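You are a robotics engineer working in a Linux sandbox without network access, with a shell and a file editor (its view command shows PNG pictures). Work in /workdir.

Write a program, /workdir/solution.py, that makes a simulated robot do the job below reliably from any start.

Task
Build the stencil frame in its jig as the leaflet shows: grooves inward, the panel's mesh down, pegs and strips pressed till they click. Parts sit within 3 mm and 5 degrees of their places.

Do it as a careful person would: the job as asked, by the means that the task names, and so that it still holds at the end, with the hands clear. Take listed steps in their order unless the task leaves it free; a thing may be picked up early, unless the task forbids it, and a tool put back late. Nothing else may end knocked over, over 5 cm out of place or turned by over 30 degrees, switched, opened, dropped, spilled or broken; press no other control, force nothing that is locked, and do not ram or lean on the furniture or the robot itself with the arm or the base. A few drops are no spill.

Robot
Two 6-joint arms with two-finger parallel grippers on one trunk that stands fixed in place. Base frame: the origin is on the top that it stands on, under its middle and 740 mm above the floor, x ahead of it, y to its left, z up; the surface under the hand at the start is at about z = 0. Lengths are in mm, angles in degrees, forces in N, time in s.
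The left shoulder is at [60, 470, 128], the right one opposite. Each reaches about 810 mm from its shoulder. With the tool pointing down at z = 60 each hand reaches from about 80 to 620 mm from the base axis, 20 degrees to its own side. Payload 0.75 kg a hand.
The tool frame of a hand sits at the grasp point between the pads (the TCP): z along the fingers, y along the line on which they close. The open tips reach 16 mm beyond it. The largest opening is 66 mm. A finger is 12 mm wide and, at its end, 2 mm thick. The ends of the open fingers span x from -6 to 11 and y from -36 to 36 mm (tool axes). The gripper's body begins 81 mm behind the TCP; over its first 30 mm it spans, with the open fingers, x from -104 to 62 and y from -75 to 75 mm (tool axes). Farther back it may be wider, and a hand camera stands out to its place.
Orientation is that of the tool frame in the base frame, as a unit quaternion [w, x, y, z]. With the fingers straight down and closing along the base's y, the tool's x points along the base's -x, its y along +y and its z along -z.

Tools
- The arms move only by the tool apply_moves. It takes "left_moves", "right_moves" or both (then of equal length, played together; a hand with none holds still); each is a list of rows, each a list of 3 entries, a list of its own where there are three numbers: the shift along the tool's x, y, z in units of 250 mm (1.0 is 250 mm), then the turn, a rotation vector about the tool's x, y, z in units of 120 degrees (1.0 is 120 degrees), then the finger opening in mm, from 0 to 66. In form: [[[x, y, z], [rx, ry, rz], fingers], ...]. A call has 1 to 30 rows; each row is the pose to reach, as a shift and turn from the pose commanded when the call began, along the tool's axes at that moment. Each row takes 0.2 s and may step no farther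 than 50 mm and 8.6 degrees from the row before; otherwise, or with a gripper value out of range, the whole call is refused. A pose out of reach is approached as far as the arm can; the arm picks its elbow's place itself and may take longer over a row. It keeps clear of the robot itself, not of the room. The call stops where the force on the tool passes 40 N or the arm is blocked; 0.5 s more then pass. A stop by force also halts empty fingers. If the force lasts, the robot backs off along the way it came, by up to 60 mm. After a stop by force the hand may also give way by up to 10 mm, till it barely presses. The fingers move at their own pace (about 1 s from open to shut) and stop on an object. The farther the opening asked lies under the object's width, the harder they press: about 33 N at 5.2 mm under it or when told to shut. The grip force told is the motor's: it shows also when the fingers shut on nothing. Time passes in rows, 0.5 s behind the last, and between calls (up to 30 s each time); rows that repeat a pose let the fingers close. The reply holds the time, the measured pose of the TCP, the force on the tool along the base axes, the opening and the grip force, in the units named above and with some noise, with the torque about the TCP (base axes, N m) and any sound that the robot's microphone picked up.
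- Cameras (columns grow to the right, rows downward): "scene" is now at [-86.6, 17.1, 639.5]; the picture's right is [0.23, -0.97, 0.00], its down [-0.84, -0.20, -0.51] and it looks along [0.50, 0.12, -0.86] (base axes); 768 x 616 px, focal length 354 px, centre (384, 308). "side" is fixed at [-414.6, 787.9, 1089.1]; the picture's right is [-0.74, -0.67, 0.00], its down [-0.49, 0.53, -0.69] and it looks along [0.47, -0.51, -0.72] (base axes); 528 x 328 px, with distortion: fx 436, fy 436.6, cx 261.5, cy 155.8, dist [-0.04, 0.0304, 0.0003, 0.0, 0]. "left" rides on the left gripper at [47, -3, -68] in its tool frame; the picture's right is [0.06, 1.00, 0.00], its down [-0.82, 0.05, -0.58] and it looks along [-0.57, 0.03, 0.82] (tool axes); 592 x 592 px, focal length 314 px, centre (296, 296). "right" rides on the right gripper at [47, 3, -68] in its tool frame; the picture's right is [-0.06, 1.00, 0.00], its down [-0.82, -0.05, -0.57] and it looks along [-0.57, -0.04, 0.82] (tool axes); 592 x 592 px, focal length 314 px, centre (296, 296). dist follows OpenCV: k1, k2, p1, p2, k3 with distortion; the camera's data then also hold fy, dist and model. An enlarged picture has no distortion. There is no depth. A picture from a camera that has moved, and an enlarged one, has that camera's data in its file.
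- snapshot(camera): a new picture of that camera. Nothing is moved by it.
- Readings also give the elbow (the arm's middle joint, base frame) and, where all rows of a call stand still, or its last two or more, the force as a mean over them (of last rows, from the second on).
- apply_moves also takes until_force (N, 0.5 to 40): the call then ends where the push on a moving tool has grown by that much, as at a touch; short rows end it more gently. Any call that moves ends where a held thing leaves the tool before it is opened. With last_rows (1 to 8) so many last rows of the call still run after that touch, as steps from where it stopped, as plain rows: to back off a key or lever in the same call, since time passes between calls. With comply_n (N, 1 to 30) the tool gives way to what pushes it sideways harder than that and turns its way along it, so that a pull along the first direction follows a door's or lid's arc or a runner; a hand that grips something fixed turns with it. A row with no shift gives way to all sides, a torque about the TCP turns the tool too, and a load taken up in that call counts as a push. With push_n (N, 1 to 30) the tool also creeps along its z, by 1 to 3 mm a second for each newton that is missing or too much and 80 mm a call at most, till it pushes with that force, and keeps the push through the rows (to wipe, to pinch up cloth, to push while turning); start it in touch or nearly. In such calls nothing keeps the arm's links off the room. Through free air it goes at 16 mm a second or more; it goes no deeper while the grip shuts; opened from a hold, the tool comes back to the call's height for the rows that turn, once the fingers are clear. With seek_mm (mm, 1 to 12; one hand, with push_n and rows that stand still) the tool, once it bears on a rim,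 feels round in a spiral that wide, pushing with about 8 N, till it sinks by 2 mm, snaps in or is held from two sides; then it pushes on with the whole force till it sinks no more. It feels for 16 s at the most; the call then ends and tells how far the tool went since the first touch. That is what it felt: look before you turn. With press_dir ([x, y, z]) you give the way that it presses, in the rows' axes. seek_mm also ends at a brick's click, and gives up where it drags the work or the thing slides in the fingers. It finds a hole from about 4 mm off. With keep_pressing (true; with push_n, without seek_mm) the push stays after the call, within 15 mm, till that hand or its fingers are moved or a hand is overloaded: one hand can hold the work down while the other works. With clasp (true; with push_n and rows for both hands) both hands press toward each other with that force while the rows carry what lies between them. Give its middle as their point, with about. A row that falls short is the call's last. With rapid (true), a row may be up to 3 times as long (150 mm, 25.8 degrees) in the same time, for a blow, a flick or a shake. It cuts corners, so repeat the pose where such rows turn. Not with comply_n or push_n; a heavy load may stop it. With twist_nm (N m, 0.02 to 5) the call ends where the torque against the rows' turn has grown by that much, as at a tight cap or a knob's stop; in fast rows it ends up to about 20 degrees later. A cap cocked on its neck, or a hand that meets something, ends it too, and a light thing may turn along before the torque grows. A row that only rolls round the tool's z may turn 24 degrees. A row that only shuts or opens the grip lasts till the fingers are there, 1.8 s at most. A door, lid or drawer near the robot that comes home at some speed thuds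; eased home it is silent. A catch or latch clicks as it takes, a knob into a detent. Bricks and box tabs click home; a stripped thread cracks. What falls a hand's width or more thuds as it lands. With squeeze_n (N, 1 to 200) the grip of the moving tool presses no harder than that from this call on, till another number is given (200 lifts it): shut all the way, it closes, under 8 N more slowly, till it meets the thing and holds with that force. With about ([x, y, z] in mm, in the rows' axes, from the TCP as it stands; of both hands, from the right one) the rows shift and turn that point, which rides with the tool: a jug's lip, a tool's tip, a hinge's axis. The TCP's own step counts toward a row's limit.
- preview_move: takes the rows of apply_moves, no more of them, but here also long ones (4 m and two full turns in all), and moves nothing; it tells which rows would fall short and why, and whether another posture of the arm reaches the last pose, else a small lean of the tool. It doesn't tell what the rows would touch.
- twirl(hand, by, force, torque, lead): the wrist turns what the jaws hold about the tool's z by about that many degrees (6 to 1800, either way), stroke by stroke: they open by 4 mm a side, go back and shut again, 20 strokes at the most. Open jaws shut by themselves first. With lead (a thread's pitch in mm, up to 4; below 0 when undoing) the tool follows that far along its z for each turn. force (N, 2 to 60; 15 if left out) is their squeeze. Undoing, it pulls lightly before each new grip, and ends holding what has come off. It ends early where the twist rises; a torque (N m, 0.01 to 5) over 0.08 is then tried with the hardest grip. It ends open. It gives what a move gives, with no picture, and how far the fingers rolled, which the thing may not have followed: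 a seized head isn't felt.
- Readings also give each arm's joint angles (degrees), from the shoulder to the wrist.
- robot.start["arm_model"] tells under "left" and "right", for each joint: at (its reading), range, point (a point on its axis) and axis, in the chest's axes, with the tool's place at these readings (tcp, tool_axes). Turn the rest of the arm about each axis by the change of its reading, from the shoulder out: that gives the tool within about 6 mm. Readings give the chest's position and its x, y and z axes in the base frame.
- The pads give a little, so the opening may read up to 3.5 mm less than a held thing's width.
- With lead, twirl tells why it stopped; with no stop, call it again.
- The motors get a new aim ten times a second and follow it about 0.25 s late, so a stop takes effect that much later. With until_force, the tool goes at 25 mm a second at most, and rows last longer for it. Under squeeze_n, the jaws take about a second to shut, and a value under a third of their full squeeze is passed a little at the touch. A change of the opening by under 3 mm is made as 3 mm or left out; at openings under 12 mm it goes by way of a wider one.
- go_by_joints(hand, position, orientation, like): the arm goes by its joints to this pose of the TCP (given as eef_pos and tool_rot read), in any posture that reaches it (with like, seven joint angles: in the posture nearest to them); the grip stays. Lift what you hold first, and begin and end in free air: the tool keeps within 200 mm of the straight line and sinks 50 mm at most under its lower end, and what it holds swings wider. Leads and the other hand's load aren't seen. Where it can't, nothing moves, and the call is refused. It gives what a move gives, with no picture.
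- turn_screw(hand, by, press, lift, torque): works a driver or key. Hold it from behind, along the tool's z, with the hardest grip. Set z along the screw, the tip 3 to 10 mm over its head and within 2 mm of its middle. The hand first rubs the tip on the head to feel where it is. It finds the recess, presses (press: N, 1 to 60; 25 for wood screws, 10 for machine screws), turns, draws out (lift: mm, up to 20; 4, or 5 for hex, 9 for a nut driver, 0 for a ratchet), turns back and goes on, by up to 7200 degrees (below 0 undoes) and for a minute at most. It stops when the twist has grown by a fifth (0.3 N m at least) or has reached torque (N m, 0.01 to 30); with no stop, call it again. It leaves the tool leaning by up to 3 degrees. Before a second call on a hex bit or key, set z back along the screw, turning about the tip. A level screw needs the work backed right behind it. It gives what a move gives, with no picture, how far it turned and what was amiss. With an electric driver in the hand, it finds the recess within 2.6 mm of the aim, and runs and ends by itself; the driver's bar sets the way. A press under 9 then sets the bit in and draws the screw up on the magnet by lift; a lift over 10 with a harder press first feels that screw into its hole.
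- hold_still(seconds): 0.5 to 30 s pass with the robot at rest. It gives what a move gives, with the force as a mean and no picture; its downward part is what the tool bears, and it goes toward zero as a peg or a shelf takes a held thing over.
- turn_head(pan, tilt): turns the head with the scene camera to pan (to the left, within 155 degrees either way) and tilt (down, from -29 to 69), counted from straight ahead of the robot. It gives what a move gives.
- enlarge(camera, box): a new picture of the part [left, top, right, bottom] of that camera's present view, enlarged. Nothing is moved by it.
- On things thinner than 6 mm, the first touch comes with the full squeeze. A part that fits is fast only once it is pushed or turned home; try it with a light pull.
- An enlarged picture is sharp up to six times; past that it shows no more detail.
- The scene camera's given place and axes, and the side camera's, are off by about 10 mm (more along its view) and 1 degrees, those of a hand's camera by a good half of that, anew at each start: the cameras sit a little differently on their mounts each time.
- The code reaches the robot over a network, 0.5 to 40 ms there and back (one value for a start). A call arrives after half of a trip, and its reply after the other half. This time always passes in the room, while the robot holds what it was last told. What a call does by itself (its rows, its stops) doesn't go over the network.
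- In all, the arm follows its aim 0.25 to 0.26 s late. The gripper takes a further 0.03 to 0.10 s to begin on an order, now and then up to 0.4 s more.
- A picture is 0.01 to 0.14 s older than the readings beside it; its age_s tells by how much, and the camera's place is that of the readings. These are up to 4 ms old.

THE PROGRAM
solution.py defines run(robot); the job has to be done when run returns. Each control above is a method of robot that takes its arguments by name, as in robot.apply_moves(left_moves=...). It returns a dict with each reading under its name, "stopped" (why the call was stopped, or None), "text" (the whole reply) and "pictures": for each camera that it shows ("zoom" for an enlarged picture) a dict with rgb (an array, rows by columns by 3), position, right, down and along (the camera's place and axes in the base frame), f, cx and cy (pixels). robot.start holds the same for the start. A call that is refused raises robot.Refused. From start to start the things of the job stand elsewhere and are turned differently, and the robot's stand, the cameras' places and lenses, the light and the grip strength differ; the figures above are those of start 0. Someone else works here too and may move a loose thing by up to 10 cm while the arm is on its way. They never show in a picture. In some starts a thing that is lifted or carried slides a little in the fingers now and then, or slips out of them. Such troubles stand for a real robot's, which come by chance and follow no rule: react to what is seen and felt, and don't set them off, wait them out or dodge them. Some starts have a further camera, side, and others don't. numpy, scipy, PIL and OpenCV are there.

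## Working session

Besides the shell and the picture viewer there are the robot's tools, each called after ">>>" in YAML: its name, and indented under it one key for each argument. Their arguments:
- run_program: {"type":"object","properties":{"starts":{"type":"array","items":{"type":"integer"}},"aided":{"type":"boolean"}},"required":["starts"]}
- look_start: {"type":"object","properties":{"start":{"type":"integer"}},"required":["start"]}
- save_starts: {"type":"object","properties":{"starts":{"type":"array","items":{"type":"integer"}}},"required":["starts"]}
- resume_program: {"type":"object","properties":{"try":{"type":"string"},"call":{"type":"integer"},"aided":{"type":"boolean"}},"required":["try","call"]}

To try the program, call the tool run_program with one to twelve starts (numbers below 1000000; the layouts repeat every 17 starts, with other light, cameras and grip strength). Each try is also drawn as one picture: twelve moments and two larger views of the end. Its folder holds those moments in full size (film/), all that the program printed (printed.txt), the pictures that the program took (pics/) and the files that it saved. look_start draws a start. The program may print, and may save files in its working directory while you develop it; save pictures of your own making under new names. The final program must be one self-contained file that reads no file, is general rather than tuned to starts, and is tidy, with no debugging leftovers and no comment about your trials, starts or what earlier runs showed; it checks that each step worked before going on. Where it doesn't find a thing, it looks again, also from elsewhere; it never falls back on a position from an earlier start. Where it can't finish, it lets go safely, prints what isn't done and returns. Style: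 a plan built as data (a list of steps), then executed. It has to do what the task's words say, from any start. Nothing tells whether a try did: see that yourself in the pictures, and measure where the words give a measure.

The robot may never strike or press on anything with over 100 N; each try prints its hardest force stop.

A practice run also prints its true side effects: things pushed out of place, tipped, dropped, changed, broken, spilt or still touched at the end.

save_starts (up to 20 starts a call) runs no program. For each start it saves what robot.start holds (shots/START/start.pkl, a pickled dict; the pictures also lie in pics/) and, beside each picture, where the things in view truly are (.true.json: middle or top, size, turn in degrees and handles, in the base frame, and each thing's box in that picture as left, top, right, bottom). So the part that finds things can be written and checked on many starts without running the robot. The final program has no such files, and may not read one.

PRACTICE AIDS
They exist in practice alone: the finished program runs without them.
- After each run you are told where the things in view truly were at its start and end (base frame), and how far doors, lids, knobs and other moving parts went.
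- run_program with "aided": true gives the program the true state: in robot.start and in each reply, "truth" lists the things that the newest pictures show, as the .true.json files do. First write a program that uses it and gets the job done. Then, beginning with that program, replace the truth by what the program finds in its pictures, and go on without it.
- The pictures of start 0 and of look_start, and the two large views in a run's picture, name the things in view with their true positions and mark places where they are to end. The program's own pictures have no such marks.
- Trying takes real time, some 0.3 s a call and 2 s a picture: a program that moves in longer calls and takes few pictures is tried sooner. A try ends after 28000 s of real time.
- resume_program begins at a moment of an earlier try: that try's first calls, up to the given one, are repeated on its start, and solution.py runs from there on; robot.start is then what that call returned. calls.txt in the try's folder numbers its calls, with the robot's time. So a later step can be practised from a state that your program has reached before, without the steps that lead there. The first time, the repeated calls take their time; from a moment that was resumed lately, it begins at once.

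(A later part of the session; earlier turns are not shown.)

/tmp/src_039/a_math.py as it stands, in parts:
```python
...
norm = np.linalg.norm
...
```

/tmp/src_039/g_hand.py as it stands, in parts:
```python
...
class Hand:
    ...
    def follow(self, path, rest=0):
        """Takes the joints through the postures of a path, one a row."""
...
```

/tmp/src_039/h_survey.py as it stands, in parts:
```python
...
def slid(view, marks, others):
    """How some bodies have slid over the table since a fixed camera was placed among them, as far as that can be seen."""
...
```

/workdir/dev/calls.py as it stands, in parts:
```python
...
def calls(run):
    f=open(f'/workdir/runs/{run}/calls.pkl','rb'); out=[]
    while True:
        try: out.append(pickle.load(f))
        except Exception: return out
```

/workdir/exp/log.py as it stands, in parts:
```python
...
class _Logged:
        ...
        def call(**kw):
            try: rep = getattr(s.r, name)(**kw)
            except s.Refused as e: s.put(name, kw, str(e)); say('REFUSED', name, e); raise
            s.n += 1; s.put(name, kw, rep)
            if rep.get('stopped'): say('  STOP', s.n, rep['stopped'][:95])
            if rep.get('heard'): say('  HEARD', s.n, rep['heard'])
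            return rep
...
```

```bash
cd /workdir && cat > dev/follow.py <<'E'
"""follow.py RUN WORDS a b: tool places and true places of some things, call by call."""
import pickle,sys
f=open(f'/workdir/runs/{sys.argv[1]}/calls.pkl','rb'); i=0; last=None
while True:
    try: n,k,r=pickle.load(f)
    except Exception: break
    if isinstance(r,dict):
        if int(sys.argv[3])<=i<=int(sys.argv[4]) and r.get('left_eef_pos'):
            now=[(t['name'].split()[-1],*[round(x) for x in t['centre']],round(t['yaw']),t['tilt']) for t in r.get('truth') or [] if any(w in t['name'] for w in sys.argv[2].split(','))]
            if now!=last: print(i,round(r['clock']),*[([round(x) for x in r[h+'_eef_pos']],r[h+'_grip_width']) for h in ('left','right') if abs(r[h+'_eef_pos'][1])<520],*now)
            last=now
        i+=1
E
python3 dev/follow.py 042_start203 panel,jig 590 740 | cut -c1-170 | awk 'NR<14 || NR%3==0 || NR>52' | head -56
```

```text
590 963 ([453, 311, 88], 24.7) ('panel', 468, 251, 19, 30, 0) ('jig', 370, -120, 21, -90, 0)
594 968 ([441, 306, 35], 10.1) ('panel', 468, 252, 19, 30, 0) ('jig', 370, -120, 21, -90, 0)
595 969 ([438, 308, 60], 10.1) ('panel', 465, 254, 40, 30, 3) ('jig', 370, -120, 21, -90, 0)
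597 975 ([187, 120, 107], 10.1) ('panel', 231, 75, 85, 36, 7) ('jig', 370, -120, 21, -90, 0)
598 978 ([142, 40, 119], 10.1) ('panel', 188, -8, 101, 35, 8) ('jig', 370, -120, 21, -90, 0)
599 982 ([142, 39, 119], 10.1) ([166, -104, 165], 23.0) ('panel', 188, -9, 101, 35, 8) ('jig', 370, -120, 21, -90, 0)
606 988 ([142, 39, 119], 23.9) ([177, -102, 108], 10.1) ('panel', 185, -12, 77, 35, 11) ('jig', 370, -120, 21, -90, 0)
611 1001 ([436, -182, 97], 10.1) ('panel', 370, -121, 70, 90, 4) ('jig', 370, -120, 21, -90, 0)
612 1002 ([436, -183, 91], 10.1) ('panel', 369, -121, 65, 90, 4) ('jig', 370, -120, 21, -90, 0)
613 1003 ([435, -183, 75], 10.1) ('panel', 369, -121, 52, 90, 2) ('jig', 370, -120, 21, -90, 0)
618 1013 ([329, -96, 104], 66.1) ([437, -184, 69], 10.1) ('panel', 370, -121, 46, 90, 2) ('jig', 370, -120, 21, -90, 0)
619 1014 ([329, -96, 104], 66.1) ([438, -182, 72], 10.1) ('panel', 371, -120, 47, 90, 3) ('jig', 370, -120, 21, -90, 0)
620 1016 ([329, -96, 104], 66.1) ([438, -182, 65], 10.1) ('panel', 371, -120, 40, 90, 3) ('jig', 370, -120, 21, -90, 0)
624 1020 ([329, -96, 104], 66.1) ([438, -185, 77], 10.1) ('panel', 371, -124, 47, 91, 7) ('jig', 370, -120, 21, -90, 0)
631 1026 ([329, -96, 104], 66.1) ([440, -185, 66], 10.1) ('panel', 370, -122, 41, 91, 4) ('jig', 370, -120, 21, -90, 0)
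638 1032 ([329, -96, 104], 66.1) ([441, -185, 74], 10.3) ('panel', 371, -122, 44, 91, 5) ('jig', 370, -120, 21, -90, 0)
641 1036 ([329, -96, 104], 66.1) ([441, -185, 68], 10.3) ('panel', 371, -121, 41, 90, 4) ('jig', 370, -120, 21, -90, 0)
648 1041 ([329, -96, 104], 66.1) ([444, -187, 73], 10.3) ('panel', 371, -124, 44, 91, 5) ('jig', 370, -120, 21, -90, 0)
651 1045 ([329, -96, 104], 66.1) ([442, -187, 68], 10.3) ('panel', 370, -122, 41, 91, 4) ('jig', 370, -120, 21, -90, 0)
660 1068 ([187, -108, 106], 10.1) ('panel', 139, -41, 92, 38, 14) ('jig', 350, -101, 21, -98, 0)
668 1085 ([304, 68, 73], 10.3) ('panel', 289, 147, 65, 11, 18) ('jig', 373, -72, 21, -112, 0)
671 1092 ([265, 56, 75], 23.9) ('panel', 288, 148, 32, 12, 12) ('jig', 373, -73, 21, -112, 0)
686 1112 ([281, 208, 40], 10.1) ('panel', 288, 149, 32, 12, 12) ('jig', 373, -73, 21, -112, 0)
692 1122 ('panel', 297, 98, 32, 31, 12)
717 1156 ([364, 64, 66], 10.1) ('panel', 356, 134, 48, 8, 1) ('jig', 385, -108, 21, -114, 0)
720 1158 ([362, 60, 62], 10.1) ('panel', 354, 130, 43, 9, 2) ('jig', 385, -108, 21, -114, 0)
722 1163 ([360, 67, 54], 10.1) ('panel', 349, 137, 36, 10, 9) ('jig', 385, -108, 21, -114, 0)
723 1164 ([359, 66, 50], 24.1) ('panel', 347, 137, 30, 11, 10) ('jig', 385, -108, 21, -114, 0)
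725 1171 ([436, -419, 277], 24.1) ('panel', 347, 137, 30, 11, 10)
733 1182 ([355, 208, 87], 23.9) ('panel', 347, 137, 30, 11, 10) ('jig', 385, -108, 21, -114, 0)
```

```bash
cd /workdir
cat > dev/droop.py <<'E'
"""droop.py PREFIXES: for each hold of a large part in aided runs: lever about the pad axis, and how far it turned between the pads in the air."""
import pickle,sys,glob,numpy as np
from scipy.spatial.transform import Rotation as R
rows=[]
for pre in sys.argv[1:]:
  for p in sorted(glob.glob(f'/workdir/runs/{pre}*/calls.pkl')):
    f=open(p,'rb'); cur={}; i=0
    def flush(h):
        c=cur.pop(h,None)
        if c and len(c['a'])>2: rows.append((c['k'],round(abs(c['lever'])),round(c['a'][-1]-c['a'][0],1),len(c['a']),p.split('/')[-2],c['i']))
    while True:
        try: n,k,r=pickle.load(f)
        except Exception: break
        if not isinstance(r,dict): continue
        i+=1
        if not r.get('left_eef_pos') or not r.get('truth'): continue
        for h in('left','right'):
            if r[h+'_grasp_force']<20 or r[h+'_grip_width']<5: flush(h); continue
            rot=R.from_quat(np.roll(r[h+'_tool_rot'],-1)).as_matrix(); at=np.array(r[h+'_eef_pos'])+rot@(3.5,0,11); w=r[h+'_grip_width']
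            ts=[t for t in r['truth'] if ('panel' in t['name'] and 9<w<11.5) or ('bar' in t['name'] and (w>28 or 18<w<21))]
            if not ts: continue
            t=min(ts,key=lambda t:np.linalg.norm(t['centre']-at)); d=t['centre']-at
            if np.linalg.norm(d)>115: continue
            lever=np.cross(d,[0,0,-1])@rot[:,1]
            c=cur.setdefault(h,dict(k=t['name'].split()[0],lever=lever,a=[],i=i,rot=rot))
            if len(c['a'])<9: c['a'].append((c['rot']@rot.T@d)[2])
for k in('stencil','long','short'):
    for lo,hi in((0,12),(12,40),(40,62 if k!='stencil' else 99),(62 if k!='stencil' else 99,100)):
        s=[r for r in rows if r[0]==k and lo<=r[1]<hi]
        if s: print(k,lo,hi,'n',len(s),'centre sank: pct',np.percentile([r[2] for r in s],[0,5,25,50]).round(1),[r[1:3]+r[4:] for r in sorted(s,key=lambda r:r[2])[:3]])
E
timeout 550 python3 dev/droop.py 030 031 032 033 034 038 039 042 | cut -c1-260
```

```text
stencil 0 12 n 57 centre sank: pct [-10.1  -8.4  -4.8  -3. ] [(9, np.float64(-10.1), '038_start175', 429), (7, np.float64(-9.4), '042_start203', 872), (3, np.float64(-8.5), '034_start162', 474)]
stencil 12 40 n 15 centre sank: pct [-36.9 -31.2 -12.3  -8.5] [(25, np.float64(-36.9), '042_start203', 771), (26, np.float64(-28.7), '042_start203', 974), (17, np.float64(-21.6), '042_start203', 851)]
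stencil 40 99 n 2 centre sank: pct [-34.2 -33.1 -28.8 -23.5] [(58, np.float64(-34.2), '042_start203', 606), (69, np.float64(-12.8), '042_start203', 1034)]
long 0 12 n 70 centre sank: pct [-6.  -3.  -1.1 -0.1] [(2, np.float64(-6.0), '030_start147', 80), (3, np.float64(-4.9), '039_start184', 144), (2, np.float64(-4.7), '039_start178', 82)]
long 12 40 n 10 centre sank: pct [-7.5 -5.4 -1.8 -0.8] [(12, np.float64(-7.5), '042_start203', 79), (13, np.float64(-2.8), '033_start133', 139), (26, np.float64(-1.8), '030_start148', 116)]
long 40 62 n 15 centre sank: pct [-23.7 -20.1  -5.8  -3.4] [(55, np.float64(-23.7), '042_start203', 121), (46, np.float64(-18.6), '030_start152', 131), (54, np.float64(-7.3), '030_start150', 117)]
long 62 100 n 16 centre sank: pct [-17.8 -17.4  -9.9  -3.1] [(85, np.float64(-17.8), '042_start207', 121), (86, np.float64(-17.2), '038_start173', 116), (85, np.float64(-17.1), '033_start156', 109)]
short 0 12 n 52 centre sank: pct [-3.9 -3.6 -0.5 -0.1] [(7, np.float64(-3.9), '038_start173', 157), (6, np.float64(-3.8), '042_start207', 151), (4, np.float64(-3.7), '033_start156', 139)]
short 12 40 n 14 centre sank: pct [-10.   -9.7  -4.9  -0.5] [(22, np.float64(-10.0), '033_start157', 204), (23, np.float64(-9.5), '034_start157', 206), (21, np.float64(-9.3), '038_start174', 181)]
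short 40 62 n 79 centre sank: pct [-22.1  -8.1  -1.    2.2] [(61, np.float64(-22.1), '033_start158', 202), (61, np.float64(-20.6), '038_start175', 190), (54, np.float64(-9.0), '030_start155', 198)]
```

```bash
cd /workdir && cat src/h_survey.py
```

```text
# ---------------------------------------------------------------- finding the station

def stitched(tiles):
    """One picture out of enlarged parts of the same view."""
    f = tiles[0]['f']
    starts = [-np.array([t['cx'], t['cy']]) * f / t['f'] for t in tiles]
    low = np.floor(np.min(starts, 0))
    size = np.ceil(np.max([s + np.array(t['rgb'].shape[1::-1]) * f / t['f'] for s, t in zip(starts, tiles)], 0) - low)
    rgb = np.zeros((int(size[1]), int(size[0]), 3), np.uint8)
    for start, tile in zip(starts, tiles):
        scale = f / tile['f']
        shift = start - low + (scale - 1) / 2
        warp = np.array([[scale, 0, shift[0]], [0, scale, shift[1]]])
        cv2.warpAffine(tile['rgb'], warp, rgb.shape[1::-1], rgb, cv2.INTER_LINEAR, cv2.BORDER_TRANSPARENT)
    axes = {key: np.mean([t[key] for t in tiles], 0) for key in ('position', 'right', 'down', 'along')}
    return dict(axes, rgb=rgb, f=f, cx=-low[0], cy=-low[1])


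def blobs(mask, least):
    """The pixels, as columns and rows, of each patch of a mask that has at least so many."""
    count, labels, stats, _ = cv2.connectedComponentsWithStats(mask.astype(np.uint8))
    for i in range(1, count):
        x, y, w, h, area = stats[i]
        if area >= least:
            yield np.argwhere(labels[y:y + h, x:x + w] == i)[:, ::-1] + (x, y)


def fit_camera(view, marks, others, reach, sigma=(20, 20, 20, 3, 3, 3)):
    """The camera's pose, its covariance and the traces, from the edges of some bodies that others may hide."""
    def layout(x):
        eye = inverse(nudged(view.camera, x))
        around = [(shape, eye @ at, 1.5) for shape, at in others if shape is not BOARD] + view.hiding
        seen = [(shape, eye @ at, 0.5) for shape, at in marks]
        return [(view, *mark[:2], around + [m for m in seen if m is not mark and m[0] is not BOARD]) for mark in seen]
    x, covariance, traces = solve(layout, sigma, reach)
    return nudged(view.camera, x), covariance, traces


def slid(view, marks, others):
    """How some bodies have slid over the table since a fixed camera was placed among them, as far as that can be seen."""
    fixed, fits = view.camera, []
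    for x, y, yaw in itertools.product((0, 25, -25), (0, 25, -25), (0, 7, -7)):
        view.camera = pose(rot_z(yaw), (x, y, 0)) @ fixed
        for reach in (14, 3):
            view.camera, _, traces = fit_camera(view, marks, others, reach, (30, 30, 0.01, 0.01, 0.01, 4))
        fits.append((support(traces, 1.0), fixed @ inverse(view.camera)))
        if fits[-1][0] > 0.6:
            break
    view.camera, (score, move) = fixed, max(fits, key=lambda fit: fit[0])
    say('    slid', len(fits), score, gap(ORIGIN, move)[[0, 1, 5]])
    return move if score > 0.3 and norm(carry(move, JIG.box) - JIG.box, axis=1).max() > 0.8 else ORIGIN


def aimed(view):
    """The view's camera, moved so that the jig's corners fall on the yellow in its picture."""
    tops = CORNERS.skin(6)[CORNERS.skin(6)[:, 2] > 31]
    yellow = cv2.GaussianBlur(np.maximum(view.evidence('yellow'), 0), (0, 0), 3)
    yellow = cv2.copyMakeBorder(yellow, 1, 1, 1, 1, cv2.BORDER_CONSTANT)
    shifts, tried = np.array(list(itertools.product(range(-75, 76, 3), repeat=2))), []
    for roll, ahead in itertools.product(range(-9, 10, 2), (-24, -8, 8, 24)):
        camera = view.camera @ pose(rot_z(roll), (0, 0, ahead))
        pixels = view.project(carry(inverse(camera), tops))
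        column, row = np.moveaxis(np.clip(pixels + shifts[:, None] + 1, 0, view.size + 1).astype(int), -1, 0)
        scores = yellow[row, column].sum(1) * (1 - (roll / 50) ** 2 - (ahead / 150) ** 2)
        right, down = np.degrees(shifts[scores.argmax()] / view.f)
        tried.append((scores.max(), camera @ pose(turn((down, -right, 0)))))
    return max(tried, key=lambda t: t[0])[1]


def find_station(picture):
    """The poses of the robot's base and of the picture's camera in the jig's frame, or None."""
    view = View(picture)
    patches = [view.on_level(p, 30) for p in blobs(view.evidence('yellow') > 0, (view.f / 70) ** 2)]
    spots = np.array([p.mean(0) for p in patches if 30 < np.ptp(p, axis=0).max() < 90]).reshape(-1, 3)
    wanted = np.array([(x * 128, y * 101, 30) for x in (1, -1) for y in (1, -1)])
    guesses = []
    for a, b in itertools.permutations(spots, 2):
        if abs(norm(a - b) - 2 * math.hypot(128, 101)) < 25:
            yaw = math.degrees(math.atan2(*(a - b)[1::-1]) - math.atan2(101, 128))
            jig = pose(rot_z(yaw), (a + b) / 2 * (1, 1, 0))
            if norm(carry(jig, wanted)[:, None] - spots, axis=2).min(1).max() < 20:
                view.camera = inverse(jig) @ view.told
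                camera, _, traces = fit_camera(view, STATION, [], 10)
                guesses.append((support(traces, 1.0), camera))
    score, camera = max(guesses, key=lambda g: g[0], default=(0, None))
    if score < 0.3:
        return None
    heading = turn_vec(camera[:3, :3] @ view.told[:3, :3].T)[2]
    aim = view.told[:3, 3] + view.told[:3, 2] * 300
    return pose(rot_z(heading), (camera[:3, 3] + camera[:3, 2] * 300 - rot_z(heading) @ aim) * (1, 1, 0)), camera


def colour_cast(views):
    """The factors on red, green and blue by which a camera's pictures of the board differ from its colour."""
    spots = np.array([(x, y, BOARD_TOP) for x in range(-430, 431, 10) for y in range(-155, 156, 10) if max(abs(x) - 30, abs(y)) > 135])
    seen = []
    for view in views:
        pixels = view.pixels(spots)
        column, row = pixels[((pixels > 0) & (pixels < view.size - 1)).all(1)].astype(int).T
        seen.append(view.rgb[row, column] + 1.0)
    seen = np.vstack(seen)
    ratios = seen / seen[:, 1:2] / BOARD_COLOUR
    ratios = ratios[(np.abs(ratios - 1) < 0.2).all(1) & (seen[:, 1] > 45)]
    cast = np.median(ratios, axis=0) if len(ratios) else np.ones(3)
    close = (np.abs(ratios - cast) < 0.05).all(1)
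    return ratios[close].mean(0) if close.any() else cast
```

```bash
cd /workdir && wc -l src/*.py && cat src/k_grasp.py
```

```text
    11 src/0_head.py
    92 src/a_math.py
   117 src/b_shape.py
   101 src/c_parts.py
   248 src/d_fit.py
   101 src/e_arm.py
    68 src/f_terrain.py
   206 src/g_hand.py
   106 src/h_survey.py
   251 src/i_find.py
   180 src/j_room.py
   200 src/k_grasp.py
   378 src/l_cell.py
   112 src/m_plan.py
   216 src/n_watch.py
   383 src/o_skill.py
    86 src/p_job.py
  2856 total
# ---------------------------------------------------------------- ways of holding the parts

PINCH = np.array([3.5, 0, 11])      # the middle of the pads' ends, in the tool's axes
TIP_ROOM = 0.7                      # what is to stay free under the fingers
LEEWAY = 2.5                        # what may be missing from the usual margins where nothing better is to be had
X, Y, Z = np.eye(3)


def bar_pinches(reach):
    places = list(itertools.product(range(-reach, reach + 1, 25), (1, -1)))
    return ([((x, 0, -side), Y, -side * Z, 45, 34, abs(x) / 50) for x, side in places]
            + [((x, 0, 6 * side), Y, -side * Z, 0, 34, 5 + abs(x) / 25) for x, side in places]
            + [((x, -1.25 - 1.25 * side, 11 * side), Y, -side * Z, 0, 31.5 - 2.5 * side, 9 + abs(x) / 25) for x, side in places]
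            + [((x, 8 * side, 0), Z, -side * Y, 45, 20, 1 + abs(x) / 50) for x, side in places])


# Where the pads meet, the axis they close along, the way they come, how far that may lean, width, cost.
PINCHES = {
    'long bar': bar_pinches(75),
    'short bar': bar_pinches(50),
    'panel': [((x, 64.25, 7), Y, -Z, 45, 10.5, abs(x) / 50) for x in (-60, -30, 0, 30, 60)]
    + [((94.25, y, 7), X, -Z, 45, 10.5, 1 + abs(y) / 50) for y in (-30, 0, 30)],
    'peg': [((0, 0, 9.5), Y, -Z, 120, 18, 0), ((0, 0, -8), Y, Z, 120, 7.8, 0.3), ((2, 0, -7), Y, -X, 30, 7.8, 1.5),
            ((10, 0, 9), Z, -X, 0, 12, 3.2), ((1, 0, 0), Z, -X, 0, 30, 2.5)],
    'strip': [((x, 0, z), Y, -Z, 60, 23, abs(x) / 30 + (z - 5.5) / 2) for x in (-22, -11, 0, 11, 22) for z in (5.5, 7.5)]
    + [((x, 0, 5.5), Y, -Z, 45, 23, 5) for x in (-30, 30)]
    + [((x, 0, 1.5), Y, Z, 60, 23, 0.5 + abs(x) / 30) for x in (-22, 0, 22)]
    + [((x, 0, -5.5), Y, Z, 45, 5.2, 1 + abs(x) / 30) for x in (-18, 0, 18)]
    + [((x, 10, 4.5), Z, -Y, 30, 8, 1 + abs(x) / 30) for x in (-22, -11, 0, 11, 22)]}
SYMMETRY = {'long bar': 1, 'short bar': 1, 'panel': 2, 'strip': 2, 'peg': 24}       # turns about z that change nothing


def alike(kind):
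    return np.array([pose(rot_z(360 * i / SYMMETRY[kind])) for i in range(SYMMETRY[kind])])


def grippers_apart(tools, opening, other_opening):
    """The room between a gripper at each of some poses and another one at the origin; palms count as larger."""
    room = apart(tools, opening, [(PALM, ORIGIN)]).min(0) - 8
    fingers, palm = apart(tools, opening, [(fingers_at(round(other_opening) * 10), ORIGIN)])
    return np.min([room, fingers, palm - 8], 0)


class Grasps:
    """The tool's poses in a part's frame by which it can be held; those that its symmetry makes alike are adjacent."""

    def __init__(self, kind):
        shape, rows = SHAPES[kind], []
        for place, axis, way, lean, width, cost in PINCHES[kind]:
            for angle, spin in itertools.product(range(-lean, lean + 1, 15), (0,) if kind == 'peg' and lean > 90 else (0, 180)):
                grip = pose(np.c_[np.cross(axis, way), axis, way] @ rot_y(angle) @ rot_z(spin), place) @ pose(at=-PINCH)
                skin = carry(inverse(grip), shape.skin(4))
                if PALM.distance(skin).min() > 8 and fingers_at(round(width) * 10 + 60).distance(skin).min() > 0.9:
                    rows += [(turned @ grip, width, cost) for turned in alike(kind)]
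        self.kind = kind
        self.grips, self.widths, self.costs = (np.array(column) for column in zip(*rows))

    def hold(self, hand, index):
        return Hold(hand, self.grips[index], self.widths[index], self.widths[index] + TAKING_ROOM, None)

    def best_alike(self, costs):
        copies = SYMMETRY[self.kind]
        return np.repeat(costs.reshape(-1, copies).min(1), copies)


GRASPS = {kind: Grasps(kind) for kind in KIT}


def strain(arm, tools, leeway=0):
    """A cost for coming near the limits of the joints, at some poses and on the way there."""
    spare = np.minimum(joint_room(arm.joints(tools)), joint_room(arm.joints(tools @ back(STAND_BACK))) + 3)
    return np.where(spare > 5 - leeway, 10 / np.clip(spare, 2, 25), np.inf)


def standing(hand, tools, widths, room, leeway=0):
    """The cost of having the gripper at each of some poses near the table, and how far it may open there."""
    costs = strain(hand.arm, tools, leeway) + 5 * (1 + tools[:, 2, 2])
    costs[(tools[:, 2, 2] > -0.4 + leeway / 50) | (joint_room(hand.arm.joints(shifted(tools, 35 * UP))) < 1 - leeway)] = np.inf
    crowding, openings = np.full(len(tools), np.inf), np.zeros(len(tools))
    for width in np.unique(widths):
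        index = np.flatnonzero(np.isfinite(costs) & (widths == width))
        index = index[room.for_fingers(tools[index], width, 1) > TIP_ROOM - leeway]
        over, beside = room.for_arm(hand.arm, hand.arm.joints(tools[index]), width + 14)
        beside = np.minimum(beside, room.for_arm(hand.arm, hand.arm.joints(tools[index] @ back(STAND_BACK)), width + 14)[1] + 3)
        tight = 15 / np.clip(over, 2, 30) + 10 * ramp(beside, 30, 8) + 12 * ramp(beside, 12.5, 9.5)
        costs[index] += np.where(np.minimum(over, beside) > 5 - leeway, tight, np.inf)
        for side, margin, penalty in ((7, 4, 0), (5, 2, 1), (3.5, 1, 3)):
            height = room.for_fingers(tools[index], width + 2 * side, margin)
            cost = penalty + 1.5 / np.clip(height, TIP_ROOM, 3) + np.maximum(TIP_ROOM - height, 0)
            better = (height > TIP_ROOM - leeway) & (cost < crowding[index])
            crowding[index[better]], openings[index[better]] = cost[better], width + 2 * side
            index = index[height <= TIP_ROOM]
    return costs + crowding, openings


def shortfall(room, tool, *openings):
    """How much higher than at some pose a tool has to be for its fingers to touch nothing."""
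    return np.clip(TIP_ROOM - min(room.for_fingers(tool, opening, 1) for opening in openings), 0, LEEWAY)


def arms_apart(hand, postures, other, other_postures):
    """The distance between the middle lines of both forearms and wrists."""
    def line(arm, q):
        elbow, wrist, tool = arm.chain(q)
        palm = tool[..., :3, 3] - 110 * tool[..., :3, 2]
        return np.stack([elbow + (wrist - elbow) * s for s in (0, 0.25, 0.5, 0.75, 1)] + [palm], -2)
    return norm(line(hand.arm, postures)[..., None, :] - line(other.arm, other_postures)[..., None, :, :], axis=-1).min((-1, -2))


@functools.lru_cache(maxsize=None)
def meeting_poses():
    """Poses for a part between the hands, low over the mat, in the base's frame."""
    rng = np.random.default_rng(2)
    turns = np.vstack([Rotation.random(4000, rng).as_matrix(),
                       [turn(np.r_[rng.normal(0, 12, 2), 0]) @ rot_z(rng.uniform(0, 360)) for _ in range(1500)]])
    return np.array([pose(rot, rng.uniform((170, -70, 90), (330, 70, 230))) for rot in turns])


def meeting(kind, giver, grip, taker, next_grip, room):
    """The best pose at which one hand can take a part from the other, or None."""
    poses = giver.arm.base @ meeting_poses()
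    costs = meeting_poses()[:, :3, 3] @ (0.008, 0, 0.015) + (1 - poses[:, 2, 2]) * {'panel': 12, 'peg': 0}.get(kind, 1)
    for hand, at in ((giver, grip), (taker, next_grip)):
        tools = poses @ at
        costs = costs + 2 * strain(hand.arm, tools) + 2 * (1 + tools[:, 2, 2]) ** 2
    for at in poses[np.argsort(costs)[:min(np.isfinite(costs).sum(), 60)]]:
        first, second = (hand.arm.joints(at @ g @ np.array([ORIGIN, back(STAND_BACK)])) for hand, g in ((giver, grip), (taker, next_grip)))
        if (min(room.for_arm(giver.arm, first, WIDE).min(), room.for_arm(taker.arm, second, WIDE).min(),
                room.wider(12).clearance(carry(at, SHAPES[kind].skin(10)))) > 35
                and arms_apart(giver, first[0], taker, second[0]) > 115):
            return at
    return None


Hold = collections.namedtuple('Hold', 'hand grip width opening at')     # at: the part's pose when it is taken
HAND_OVER = 3.0     # the cost of passing a part to the other hand
TAKING_ROOM = 12    # how much wider than the part the fingers open for it


def wrists_apart(grips, next_grips):
    return norm((grips @ back(110))[..., :3, 3] - (next_grips @ back(110))[..., :3, 3], axis=-1)


def passing(grips, widths, next_grips, next_widths, least=2.5):
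    """For pairs of grips, the cost of passing a part from the first to the second."""
    seen, wrists = inverse(grips) @ next_grips, wrists_apart(grips, next_grips)
    widths, next_widths = np.broadcast_arrays(widths, next_widths)
    room = np.where(wrists > 120 + 4 * least, np.inf, 0)
    for a, b in set(zip(widths, next_widths)):
        for mine, theirs, stand in ((a, b + TAKING_ROOM, 0), (a + TAKING_ROOM, b, 0), (a, b + TAKING_ROOM, 25)):
            live = (room > least) & (widths == a) & (next_widths == b)
            tools = seen[live] @ back(stand)
            room[live] = np.min([room[live], grippers_apart(tools, theirs, mine), grippers_apart(inverse(tools), mine, theirs)], 0)
    return np.where(room > least, HAND_OVER + 6 / np.clip(room, 2, 12) + ramp(wrists, 180, 130), np.inf)


def two_holds(grasps, starts, taker, finish, limit):
    """Chains of holds in which the other hand takes the part and seats it, the cheapest first."""
    grips, widths = np.array([h.grip for _, h in starts]), np.array([h.width for _, h in starts])
    costs = np.array([c for c, _ in starts])[:, None] + finish + grasps.costs
    costs[wrists_apart(grips[:, None], grasps.grips) < 130] = np.inf
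    order = np.argsort(costs, axis=None)[:min((costs < limit - HAND_OVER).sum(), 6000)]
    for first in range(0, len(order), 400):
        a, b = np.unravel_index(order[first:first + 400], costs.shape)
        totals = costs[a, b] + passing(grips[a], widths[a], grasps.grips[b], grasps.widths[b])
        for k in np.argsort(totals)[:min((totals < limit).sum(), 25)]:
            yield totals[k], [starts[a[k]][1], grasps.hold(taker, b[k])]


def three_holds(grasps, starts, helper, finish, limit):
    """Chains of holds in which the other hand takes the part and gives it back, the cheapest first."""
    def row(grip, width):
        return passing(grip, width, grasps.grips, grasps.widths) + grasps.costs / 2

    ends = finish + grasps.costs
    if starts[0][0] + ends.min() + 2 * HAND_OVER + 1 < limit:
        lasts = np.argsort(ends[::SYMMETRY[grasps.kind]])[:5] * SYMMETRY[grasps.kind]
        firsts = starts[:2] + list({h.width: (c, h) for c, h in starts[:1:-1]}.values())
        onward = grasps.best_alike(np.min([row(grasps.grips[i], grasps.widths[i]) + ends[i] for i in lasts], 0))
        totals = np.array([c + row(h.grip, h.width) + onward for c, h in firsts])
        for k in np.argsort(totals, axis=None)[:min((totals < limit).sum(), 25)]:
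            a, b = np.unravel_index(k, totals.shape)
            yield totals[a, b], [firsts[a][1], grasps.hold(helper, b)]


def chain_of_holds(kind, starts, finish, hands, room):
    """The cost of the cheapest way to a place from one of some first holds, and its first one or two holds.

    starts lists a cost, the cost of seating from there and a hold; finish has that cost for each hand and grasp.
    """
    best = min(((cost + seating, [hold]) for cost, seating, hold in starts), key=lambda way: way[0], default=(np.inf, None))
    best = best if np.isfinite(best[0]) else (np.inf, None)
    for chains, (giver, taker) in itertools.product((two_holds, three_holds), (hands, hands[::-1])):
        own = sorted(((cost, hold) for cost, _, hold in starts if hold.hand is giver), key=lambda start: start[0])
        for total, (first, second) in chains(GRASPS[kind], own, taker, finish[taker if chains is two_holds else giver], best[0]) if own else ():
            at = meeting(kind, giver, first.grip, taker, second.grip, room)
            if at is not None:
                best = total, [first, second._replace(at=at)]
                break
    return best
```

```bash
cd /workdir && cat src/o_skill.py
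```

```text
# ---------------------------------------------------------------- picking, passing, seating and pressing

ENTRY = {'long bar': 9, 'short bar': 10, 'peg': 18, 'panel': 15.5, 'strip': 9}       # height over its place at which a part goes in
SLACK = {'long bar': (0.7, 0.7, 1.5, 0.8, 0.8, 0.35), 'short bar': (0.5, 0.5, 1.5, 0.7, 0.7, 0.4),
         'peg': (0.6, 0.6, 1.8, 2.5, 2.5, 8), 'panel': (0.6, 0.6, 1.8, 0.9, 0.9, 0.35), 'strip': (0.5, 0.5, 1.6, 1.5, 1.5, 0.8)}
REACHING = (1.0, 1.0, 1.0, 2.5, 2.5, 2.5)
LAYING = (0.33, 0.33, 1.0, 0.6, 0.6, 0.16)
AROUND = [(0, 0), (0, 0), (0, 0), (0.6, 0.6), (-0.6, -0.6), (0.6, -0.6), (-0.6, 0.6), (0, 1.3), (0, -1.3), (1.3, 0), (-1.3, 0)]
NUDGES = {**dict.fromkeys(KIT, AROUND),     # where a part is tried, along and across its place; a short bar clear of the shoulders
          'short bar': [(along, -2.2) for along in (0, 0, 0.7, -0.7, 1.3, -1.3, 0.3, -0.3)]}
WELL_LAID = {'long bar': (1.2, 2.5), 'short bar': (1.9, 2.5), 'panel': (3.5, 3.5)}      # how far aside and how high a corner may end
AHEAD = (0, 0.7)        # a peg is left so far beyond its place: pressing draws it toward the robot
FORCES = (5, 9, 13, 17, 21, 25, 29, 33)


def reach_for(hand, goal, kind):
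    """Brings the open fingers round a part, along their length."""
    if hand.slide(goal @ back(18), 15):
        hand.settle(goal @ back(18), PINCH, np.multiply(REACHING, (1.3, 1.3, 3, 1, 1, 1)), 3)
    left = hand.settle(goal, PINCH, REACHING, 6) if hand.sure and hand.slide(goal, 7, 1) else math.inf
    say('    reach', left, gap(goal @ pose(at=PINCH), hand.tool @ pose(at=PINCH)))
    if left > (3 if kind in SMALL else 5):
        raise Trouble('something is in the way of the fingers')


def close_on(hand, part, hold):
    hand.set_fingers(0, 2)
    say('    close', hold.width, hand.opening, hand.reply[hand.name + '_grasp_force'])
    if not max(hold.width - 5, 1) < hand.opening < hold.width + 3:
        hand.set_fingers(hold.opening)
        raise Trouble(f'the fingers missed a {part.kind}')
    hand.held, hand.width = part, hand.opening


def centred(hand, at, hold):
    """The grip on a part that was at a pose, once the pads have drawn it into line between them."""
    step = gap(ORIGIN, inverse(at @ hold.grip @ pose(at=PINCH)) @ hand.tool @ pose(at=PINCH)) * (1, 0, 1, 0, 1, 0)
    return hold.grip @ pose(at=PINCH) @ nudged(ORIGIN, step) @ pose(at=-PINCH)


def wring_out(hand, middle):
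    """Draws a standing peg out of its seat, turning it to and fro: it may sit so tight that it would lift the board."""
    start, risen = hand.tool, 0

    def turned(angles, heights):
        return hand.arm.joints(np.array([pose(rot_z(a), middle + h * UP) @ pose(at=-middle) @ start for a, h in zip(angles, heights)]))

    def limit(angles):
        postures = turned(angles, 0 * angles + 8)
        fine = (joint_room(postures) > 1) & (np.abs(np.diff(np.vstack([hand.q, postures]), axis=0)).max(1) < 25)
        return np.r_[0, angles][np.cumprod(fine).sum()]

    ends = [0] + [limit(np.arange(5, 61, 5) * way) for way in (-1, 1)] * 6
    for first, last in zip(ends, ends[1:]):
        steps = np.linspace(0, 1, abs(last - first) // 7 + 2)[1:]
        hand.follow(turned(first + steps * (last - first), risen + steps * 2))
        risen = min(risen + 2, hand.tool[2, 3] - start[2, 3] + 3)
        say('    wring', last, risen, hand.tool[2, 3] - start[2, 3], hand.reply[hand.name + '_ft_force'], hand.opening)
        if risen > 13:
            break
    hand.follow(turned(np.linspace(last, 0, 10), np.linspace(risen, risen + 3, 10)))


def pick_up(cell, part, onward):
    """Takes a loose part and lifts it. Gives the hand that holds it."""
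    for _ in range(4):
        hold = plan_pick(cell, part, onward)
        hand = hold.hand
        cell.park(cell.other(hand))
        hand.asked = float(hold.opening)
        cell.travel(hand, hand.arm.joints(hold.at @ hold.grip @ back(STAND_BACK)), 3)
        before = [at for at, _ in attitudes(cell, part)]
        if not watch_lying(cell, hand, part):
            if cell.examine(hand, part):
                cell.mishaps.append(part.pose[:3, 3])
                continue
            raise Trouble(f'a {part.kind} is no longer where it was')
        now = [at for at, _ in attitudes(cell, part)]
        if len(now) == len(before):
            at = now[np.argmin([norm(b - hold.at) for b in before])]
            costs, openings = standing(hand, np.array([at @ hold.grip]), np.array([hold.width]), cell.room(part), LEEWAY)
            if np.isfinite(costs[0]) and norm(gap(at, hold.at) / (6, 6, 6, 10, 10, 10)) < 1:
                break
    else:
        raise Trouble(f'a {part.kind} cannot be made out')
    hand.asked = float(openings[0])
    reach_for(hand, shifted(at @ hold.grip, shortfall(cell.room(part), at @ hold.grip, hold.width, hand.asked) * UP), part.kind)
    grip, as_it_lay = centred(hand, at, hold), inverse(part.pose) @ hand.tool
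    close_on(hand, part, hold)
    hand.grip = grip
    if part.kind == 'peg' and part.pose[2, 2] > 0.95 and cell.room(part).wider(7).clearance(carry(part.pose, [(0, 0, -15)])) < -3:
        wring_out(hand, part.pose[:3, 3])
    hand.slide(shifted(hand.tool, 30 * UP), 10, 2)
    watch_held(cell, hand, grips=[as_it_lay] if part.kind == 'strip' else [])
    return hand


def hand_over(cell, giver, hold):
    """Passes a part to the other hand, unless a close look shows that the two grips don't go together."""
    part, taker = giver.held, hold.hand
    cell.park(taker)
    cell.travel(giver, giver.arm.joints(hold.at @ giver.grip))
    taker.asked = float(hold.opening)
    cell.travel(taker, taker.arm.joints(giver.tool @ inverse(giver.grip) @ hold.grip @ back(STAND_BACK)), 3)
    at = watch_held(cell, giver, taker)[taker] @ part.pose
    if not np.isfinite(passing(giver.grip, giver.width, hold.grip[None], [hold.width], 1.0)[0]):
        return
    try:
        reach_for(taker, at @ hold.grip, part.kind)
        grip = centred(taker, at, hold)
        close_on(taker, part, hold)
    except Trouble as trouble:
        print(f'passing a {part.kind}: {trouble}')
        cell.draw_back(taker, 2)
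        watch_held(cell, giver, taker)
        return
    taker.grip, giver.held = grip, None
    giver.set_fingers(giver.width + TAKING_ROOM + 2, 1)
    cell.draw_back(giver, 2)
    watch_held(cell, taker, giver)


def set_down(cell, hand):
    """Lays the part in a hand on a bare spot of the table."""
    tool, opening = resting_place(cell, hand)
    say('  set down', hand.held.kind, (tool @ inverse(hand.grip))[:3, 3], (tool @ inverse(hand.grip))[2, :3])
    cell.park(cell.other(hand))
    cell.travel(hand, hand.arm.joints(shifted(tool, 35 * UP)))
    hand.slide(tool, 6, 1)
    let_go(cell, hand, opening)


def let_go(cell, hand, opening):
    hand.held.pose, hand.held = hand.tool @ inverse(hand.grip), None
    hand.set_fingers(opening, 1)
    cell.draw_back(hand, 3)


def height_over(hand, place):
    """How far the part in a hand is above a place."""
    return (hand.tool @ inverse(hand.grip))[2, 3] - place[2, 3]


def foot_of(hand):
    """The middle of the held part's underside, in the tool's axes."""
    return carry(inverse(hand.grip), hand.held.shape.low * Z)


def enter(hand, place):
    """Lines a part up just over its place and lowers it gently. Gives how deep it went in; -inf if it was blocked."""
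    kind, foot = hand.held.kind, foot_of(hand)
    q = hand.arm.joints(shifted(place, (ENTRY[kind] - 0.5) * UP) @ hand.grip)
    down = np.array([0, -1 / hand.arm.slopes(q, foot)[2, 1], 0, 0, 0, 0])      # the shoulder alone lowers it most exactly
    hover = hand.arm.tool(q - 3.5 * down)
    hand.slide(hover, 6)
    left = hand.settle(hover, foot, SLACK[kind]) if hand.sure else math.inf
    say('    hover', left, gap(hover @ pose(at=foot), hand.tool @ pose(at=foot)))
    if not np.isfinite(left):
        hand.sure = False
        return -math.inf
    hand.ease(down * (height_over(hand, place) - ENTRY[kind] + 5), 4)
    say('    enter', height_over(hand, place) - ENTRY[kind], gap(place, hand.tool @ inverse(hand.grip)), carry(hand.tool, foot)[:2] - place[:2, 3])
    return ENTRY[kind] - height_over(hand, place)


def push_in(hand, place, height):
    """Pushes a peg or a strip in, down to a height over its place. Tells whether it went."""
    foot = foot_of(hand)
    lowest = place[2, 3] + hand.held.shape.low[2] + height + 1
    tool = shifted(place, min(height_over(hand, place), 8) * UP) @ hand.grip
    return carry(hand.tool, foot)[2] < lowest or hand.bear_down(tool, foot, FORCES[:4], lowest, 3) < lowest or hand.clicked


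def pin(hand, hole, place, height):
    """Takes a peg from the upper bar's hole on into the lower one's, and draws both bars into line with it."""
    foot, over = foot_of(hand), shifted(hole, 11.5 * UP) @ hand.grip
    hand.slide(over, 3)
    dbg = hand.settle(over, foot, SLACK['peg'], 5)
    say('    lower', dbg, gap(over @ pose(at=foot), hand.tool @ pose(at=foot)))
    if height_over(hand, hole) > 14.2 or not push_in(hand, hole, height):
        return False
    say('    pinned', gap(place, hand.tool @ inverse(hand.grip))[:3])
    hand.settle(shifted(place, np.r_[AHEAD, height_over(hand, place)]) @ hand.grip, foot, SLACK['peg'], 4)
    say('    drawn', gap(place, hand.tool @ inverse(hand.grip))[:3])
    return True


def seat(cell, hand, index, turned, opening):
    """Puts the part in a hand into a place and lets it go; keeps it if it has turned too far in the fingers for that."""
    part, kind, room = hand.held, hand.held.kind, cell.room()
    over = shifted(place_of(cell, kind, index) @ turned, (ENTRY[kind] + 7) * UP)
    cell.park(cell.other(hand))
    cell.travel(hand, hand.arm.joints(shifted(over, 18 * UP) @ hand.grip))
    hand.slide(over @ hand.grip, 10, 3)
    watchers, hand.clicked = stand_by(cell, hand, over[:3, 3] + (part.shape.low[2] - 1) * UP), False

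    def aim():
        """Looks. Gives the place as the hand has to be sent to it: by the bars, by the long bars alone, and by the jig."""
        frame = watch_held(cell, *watchers, zoom=2 if kind in SMALL else 1)[hand]
        return frame @ [place_of(cell, kind, index), place_of(cell, kind, index, BARS[:1]), PLACES[kind][index]] @ turned

    def level_in(place):
        """Whether all of the part has gone in; one end may hang on the rim while the other turns in the fingers."""
        say('    level', off_place(part.shape, hand.tool @ inverse(hand.grip), place)[1] - LET_GO[kind])
        return off_place(part.shape, hand.tool @ inverse(hand.grip), place)[1] < LET_GO[kind] + 4.5

    def lay(place, height):
        hand.slide(shifted(place, (height + 0.7) * UP) @ hand.grip, 4, 3)
        place = aim()[0]
        if not level_in(place):
            return False
        dbg = hand.settle(shifted(place, height * UP) @ hand.grip, foot_of(hand), np.multiply(LAYING, 2 if kind == 'panel' else 1), 14)
        say('    lay', dbg, gap(shifted(place, height * UP), hand.tool @ inverse(hand.grip)), height)
        return True

    for nudge in NUDGES[kind] @ PLACES[kind][index][:3, :2].T:
        place, lower, proper = aim()
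        if cell.stray_bar(3.6):
            raise Trouble('a bar seems to have been pushed out of its place')
        lowest = shifted(place, LET_GO[kind] * UP) @ hand.grip
        if not np.isfinite(standing(hand, lowest[None], np.array([hand.width]), room, 2 * LEEWAY)[0][0]):
            say('    TURNED')
            return
        height = LET_GO[kind] + shortfall(room, lowest, hand.width, opening)
        depth = enter(hand, shifted(place, nudge))
        blocked = not hand.sure
        if kind == 'peg':
            went = depth > 2.5 and pin(hand, shifted(lower, nudge), proper, height)
        elif kind == 'strip':
            went = depth > 0.5 and push_in(hand, shifted(place, nudge), height) and (hand.clicked or level_in(aim()[0]))
        else:
            went = depth > min(2.5, ENTRY[kind] - height - 1) and lay(place, height)
        if went:
            break
        hand.slide(shifted(hand.tool, -height_over(hand, over) * UP), 5, 3)
        if blocked:
            raise Trouble(f'something is in the way of a {kind}')
        hand.make_sure()
    else:
        cell.jammed = True
        raise Trouble(f'a {kind} will not go in')
    left_at = LET_GO[kind] if kind in SMALL and not hand.clicked else 0
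    part.place, part.home = index, hand.clicked and kind in SMALL
    try:
        let_go(cell, hand, opening)
    finally:
        part.pose = shifted((PLACES[kind][index] if kind == 'peg' else place_of(cell, kind, index)) @ turned, left_at * UP)
    if kind == 'peg':
        cell.pinned(part)
    elif kind not in SMALL:
        check_seated(cell, part, part.pose, watchers)


def check_seated(cell, part, place, watchers):
    """Counts a bar or the panel as loose again unless it lies flat and well enough for what follows."""
    watch_seated(cell, part, watchers)
    aside, height = off_place(part.shape, part.pose, place)
    say('    seated', aside, height, gap(place, part.pose))
    if aside > WELL_LAID[part.kind][0] + 0.3 * part.tries or height > WELL_LAID[part.kind][1]:
        part.tries += 1
        cell.unseat(part)
    else:
        part.pose = nudged(place, gap(place, part.pose) * ON_THE_LEVEL)


def bring(cell, part):
    """Takes a part that is in a hand to a free place, from hand to hand if need be."""
    for _ in range(6):
        hand = next(h for h in cell.hands if h.held)
        room, turns = cell.room(), alike(part.kind)
        ways = seating(cell, part.kind, hand, turns @ hand.grip, np.full(len(turns), hand.width), room, LEEWAY)
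        cost, index, k = min(((costs.min(), index, costs.argmin()) for index, (costs, _) in ways.items()), default=(np.inf, 0, 0))
        start = Hold(hand, hand.grip, hand.width, None, None)
        keeping = cost - (8 if part.kind == 'panel' else 2)     # a part that is passed on may slip, the panel above all
        _, holds = chain_of_holds(part.kind, [(0, keeping, start)], finishing(cell, part.kind, room), cell.hands, room)
        say('  plan', hand.name, cost, _, index, holds and [(h.hand.name, float(h.width), round(angle_between(h.grip[:3, 2], -UP))) for h in holds])
        if holds is None:
            break
        if len(holds) > 1:
            hand_over(cell, hand, holds[1])
        else:
            seat(cell, hand, index, turns[k], ways[index][1][k])
            if not hand.held:
                return
    raise Trouble(f'a {part.kind} cannot be brought to its place')


def fit_part(cell, kind):
    """Fetches a part of a kind and seats it, or else clears away one that is in the way."""
    if not cell.loose(kind):
        seated = len(cell.seated(kind))
        cell.survey(cell.head_view())
        if not cell.loose(kind) and len(cell.seated(kind)) == seated:
            cell.look_around(kind)
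        if not cell.loose(kind):
            return
    part = next_part(cell, kind)
    origin = part.pose[:3, 3]
    try:
        hand = pick_up(cell, part, part.kind == kind)
    except Trouble:
        cell.mishaps.append(origin)
        raise
    if part.kind == kind:
        bring(cell, part)
    else:
        set_down(cell, hand)


def pressing_pose(cell, point, noise):
    """The hand, and the pose of its tool, that can best press down on a point with shut fingers."""
    tools = np.array([pose(turn(rot_z(way) @ X * lean) @ rot_z(yaw) @ DOWN) for yaw in range(0, 360, 30)
                      for lean in range(0, 41, 10) for way in range(0, 360 if lean else 1, 30)])
    ends = carry(tools, [(x, y, 16) for x in (-1.45, 8.45) for y in (-2.1, 2.1)])
    lowest = ends[..., 2] < ends[..., 2].min(1, keepdims=True) + 0.4
    tools = shifted(tools, point - (ends * lowest[..., None]).sum(1) / lowest.sum(1, keepdims=True))
    room, ways = cell.room(), []
    for hand in cell.hands:
        costs = standing(hand, shifted(tools, 9 * UP), np.zeros(len(tools)), room)[0] + 8 * (1 + tools[:, 2, 2])
        costs += np.nan_to_num(np.abs(hand.arm.joints(tools) - hand.q).max(1)) / 100 + cell.rng.uniform(0, noise)
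        ways.append((costs.min(), hand, tools[costs.argmin()]))
    cost, hand, tool = min(ways, key=lambda way: way[0])
    if not np.isfinite(cost):
        raise Trouble('neither hand can press there')
    return hand, tool


def press_part(cell, kind):
    """Presses a peg or a strip down till it clicks."""
    part = next(p for p in cell.seated(kind) if not p.home)
    along = (0, 14, -14)[part.tries % 3] * (kind == 'strip')
    top = carry(part.pose, (along, 0, part.shape.high[2]))
    home = PLACES[kind][part.place][2, 3] + part.shape.high[2]
    hand, tool = pressing_pose(cell, top, 3 * part.tries)
    tip = carry(inverse(tool), top)
    cell.park(cell.other(hand))
    hand.asked, hand.clicked = 0.0, False
    cell.travel(hand, hand.arm.joints(shifted(tool, 25 * UP)))
    hand.slide(shifted(tool, 4 * UP), 10)
    hand.settle(shifted(tool, 4 * UP), tip, (1, 1, 2, 4, 4, 8), 4)
    proud = hand.bear_down(tool, tip, FORCES, home - 4, 6) - home
    say('    pressed', hand.clicked, proud)
    part.tries += 3 if kind == 'strip' and proud > 7.5 else 1
    part.home = hand.clicked or part.tries > 2 and -1 < proud < (2 if kind == 'strip' else 1.3)
    if part.home:
        part.pose = shifted(part.pose, (home - top[2]) * UP)
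    hand.slide(shifted(hand.tool, 25 * UP), 12)
    if not part.home:
        look_again(cell, hand, part)
        raise Trouble(f'a {kind} has not clicked')


def look_again(cell, hand, part):
    """Finds out what has become of a part that did not click. After three tries, or one on the rim, it is to come out again."""
    hand.set_fingers(WIDE, 4)
    cell.parts.remove(part)
    cell.mishaps.append(part.pose[:3, 3])
    watch_seated(cell, part, [hand])
    part.place = None
    cell.take_in(part)
    if part.tries > 2:
        part.place, part.tries = None, 0


def centre_frame(cell):
    """Draws the finished frame, by the heads of two opposite pegs, away from the side to which a part is too far off."""
    cell.inspected, cell.centrings = False, cell.centrings + 1
    against = -cell.worst_offset() / 5
    for peg in [p for p in cell.seated('peg') if p.place in (0, 3)]:
        hold = min((first for first in first_holds(cell, peg) if first[2].width == 18), key=lambda first: first[0])[2]
        hand = hold.hand
        cell.park(cell.other(hand))
        hand.asked = float(hold.opening)
        cell.travel(hand, hand.arm.joints(hold.at @ hold.grip @ back(STAND_BACK)))
        reach_for(hand, hold.at @ hold.grip, 'peg')
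        goal = pose(hold.at[:3, :3], PLACES['peg'][peg.place][:3, 3] + against) @ centred(hand, hold.at, hold)
        try:
            hand.set_fingers(0, 2)
            dbg = hand.settle(goal, PINCH, SLACK['peg'], 5)
            say('    centred', hand.name, hand.opening, dbg, gap(goal @ pose(at=PINCH), hand.tool @ pose(at=PINCH)))
        finally:
            hand.set_fingers(hold.opening, 1)
        cell.draw_back(hand, 3)
```

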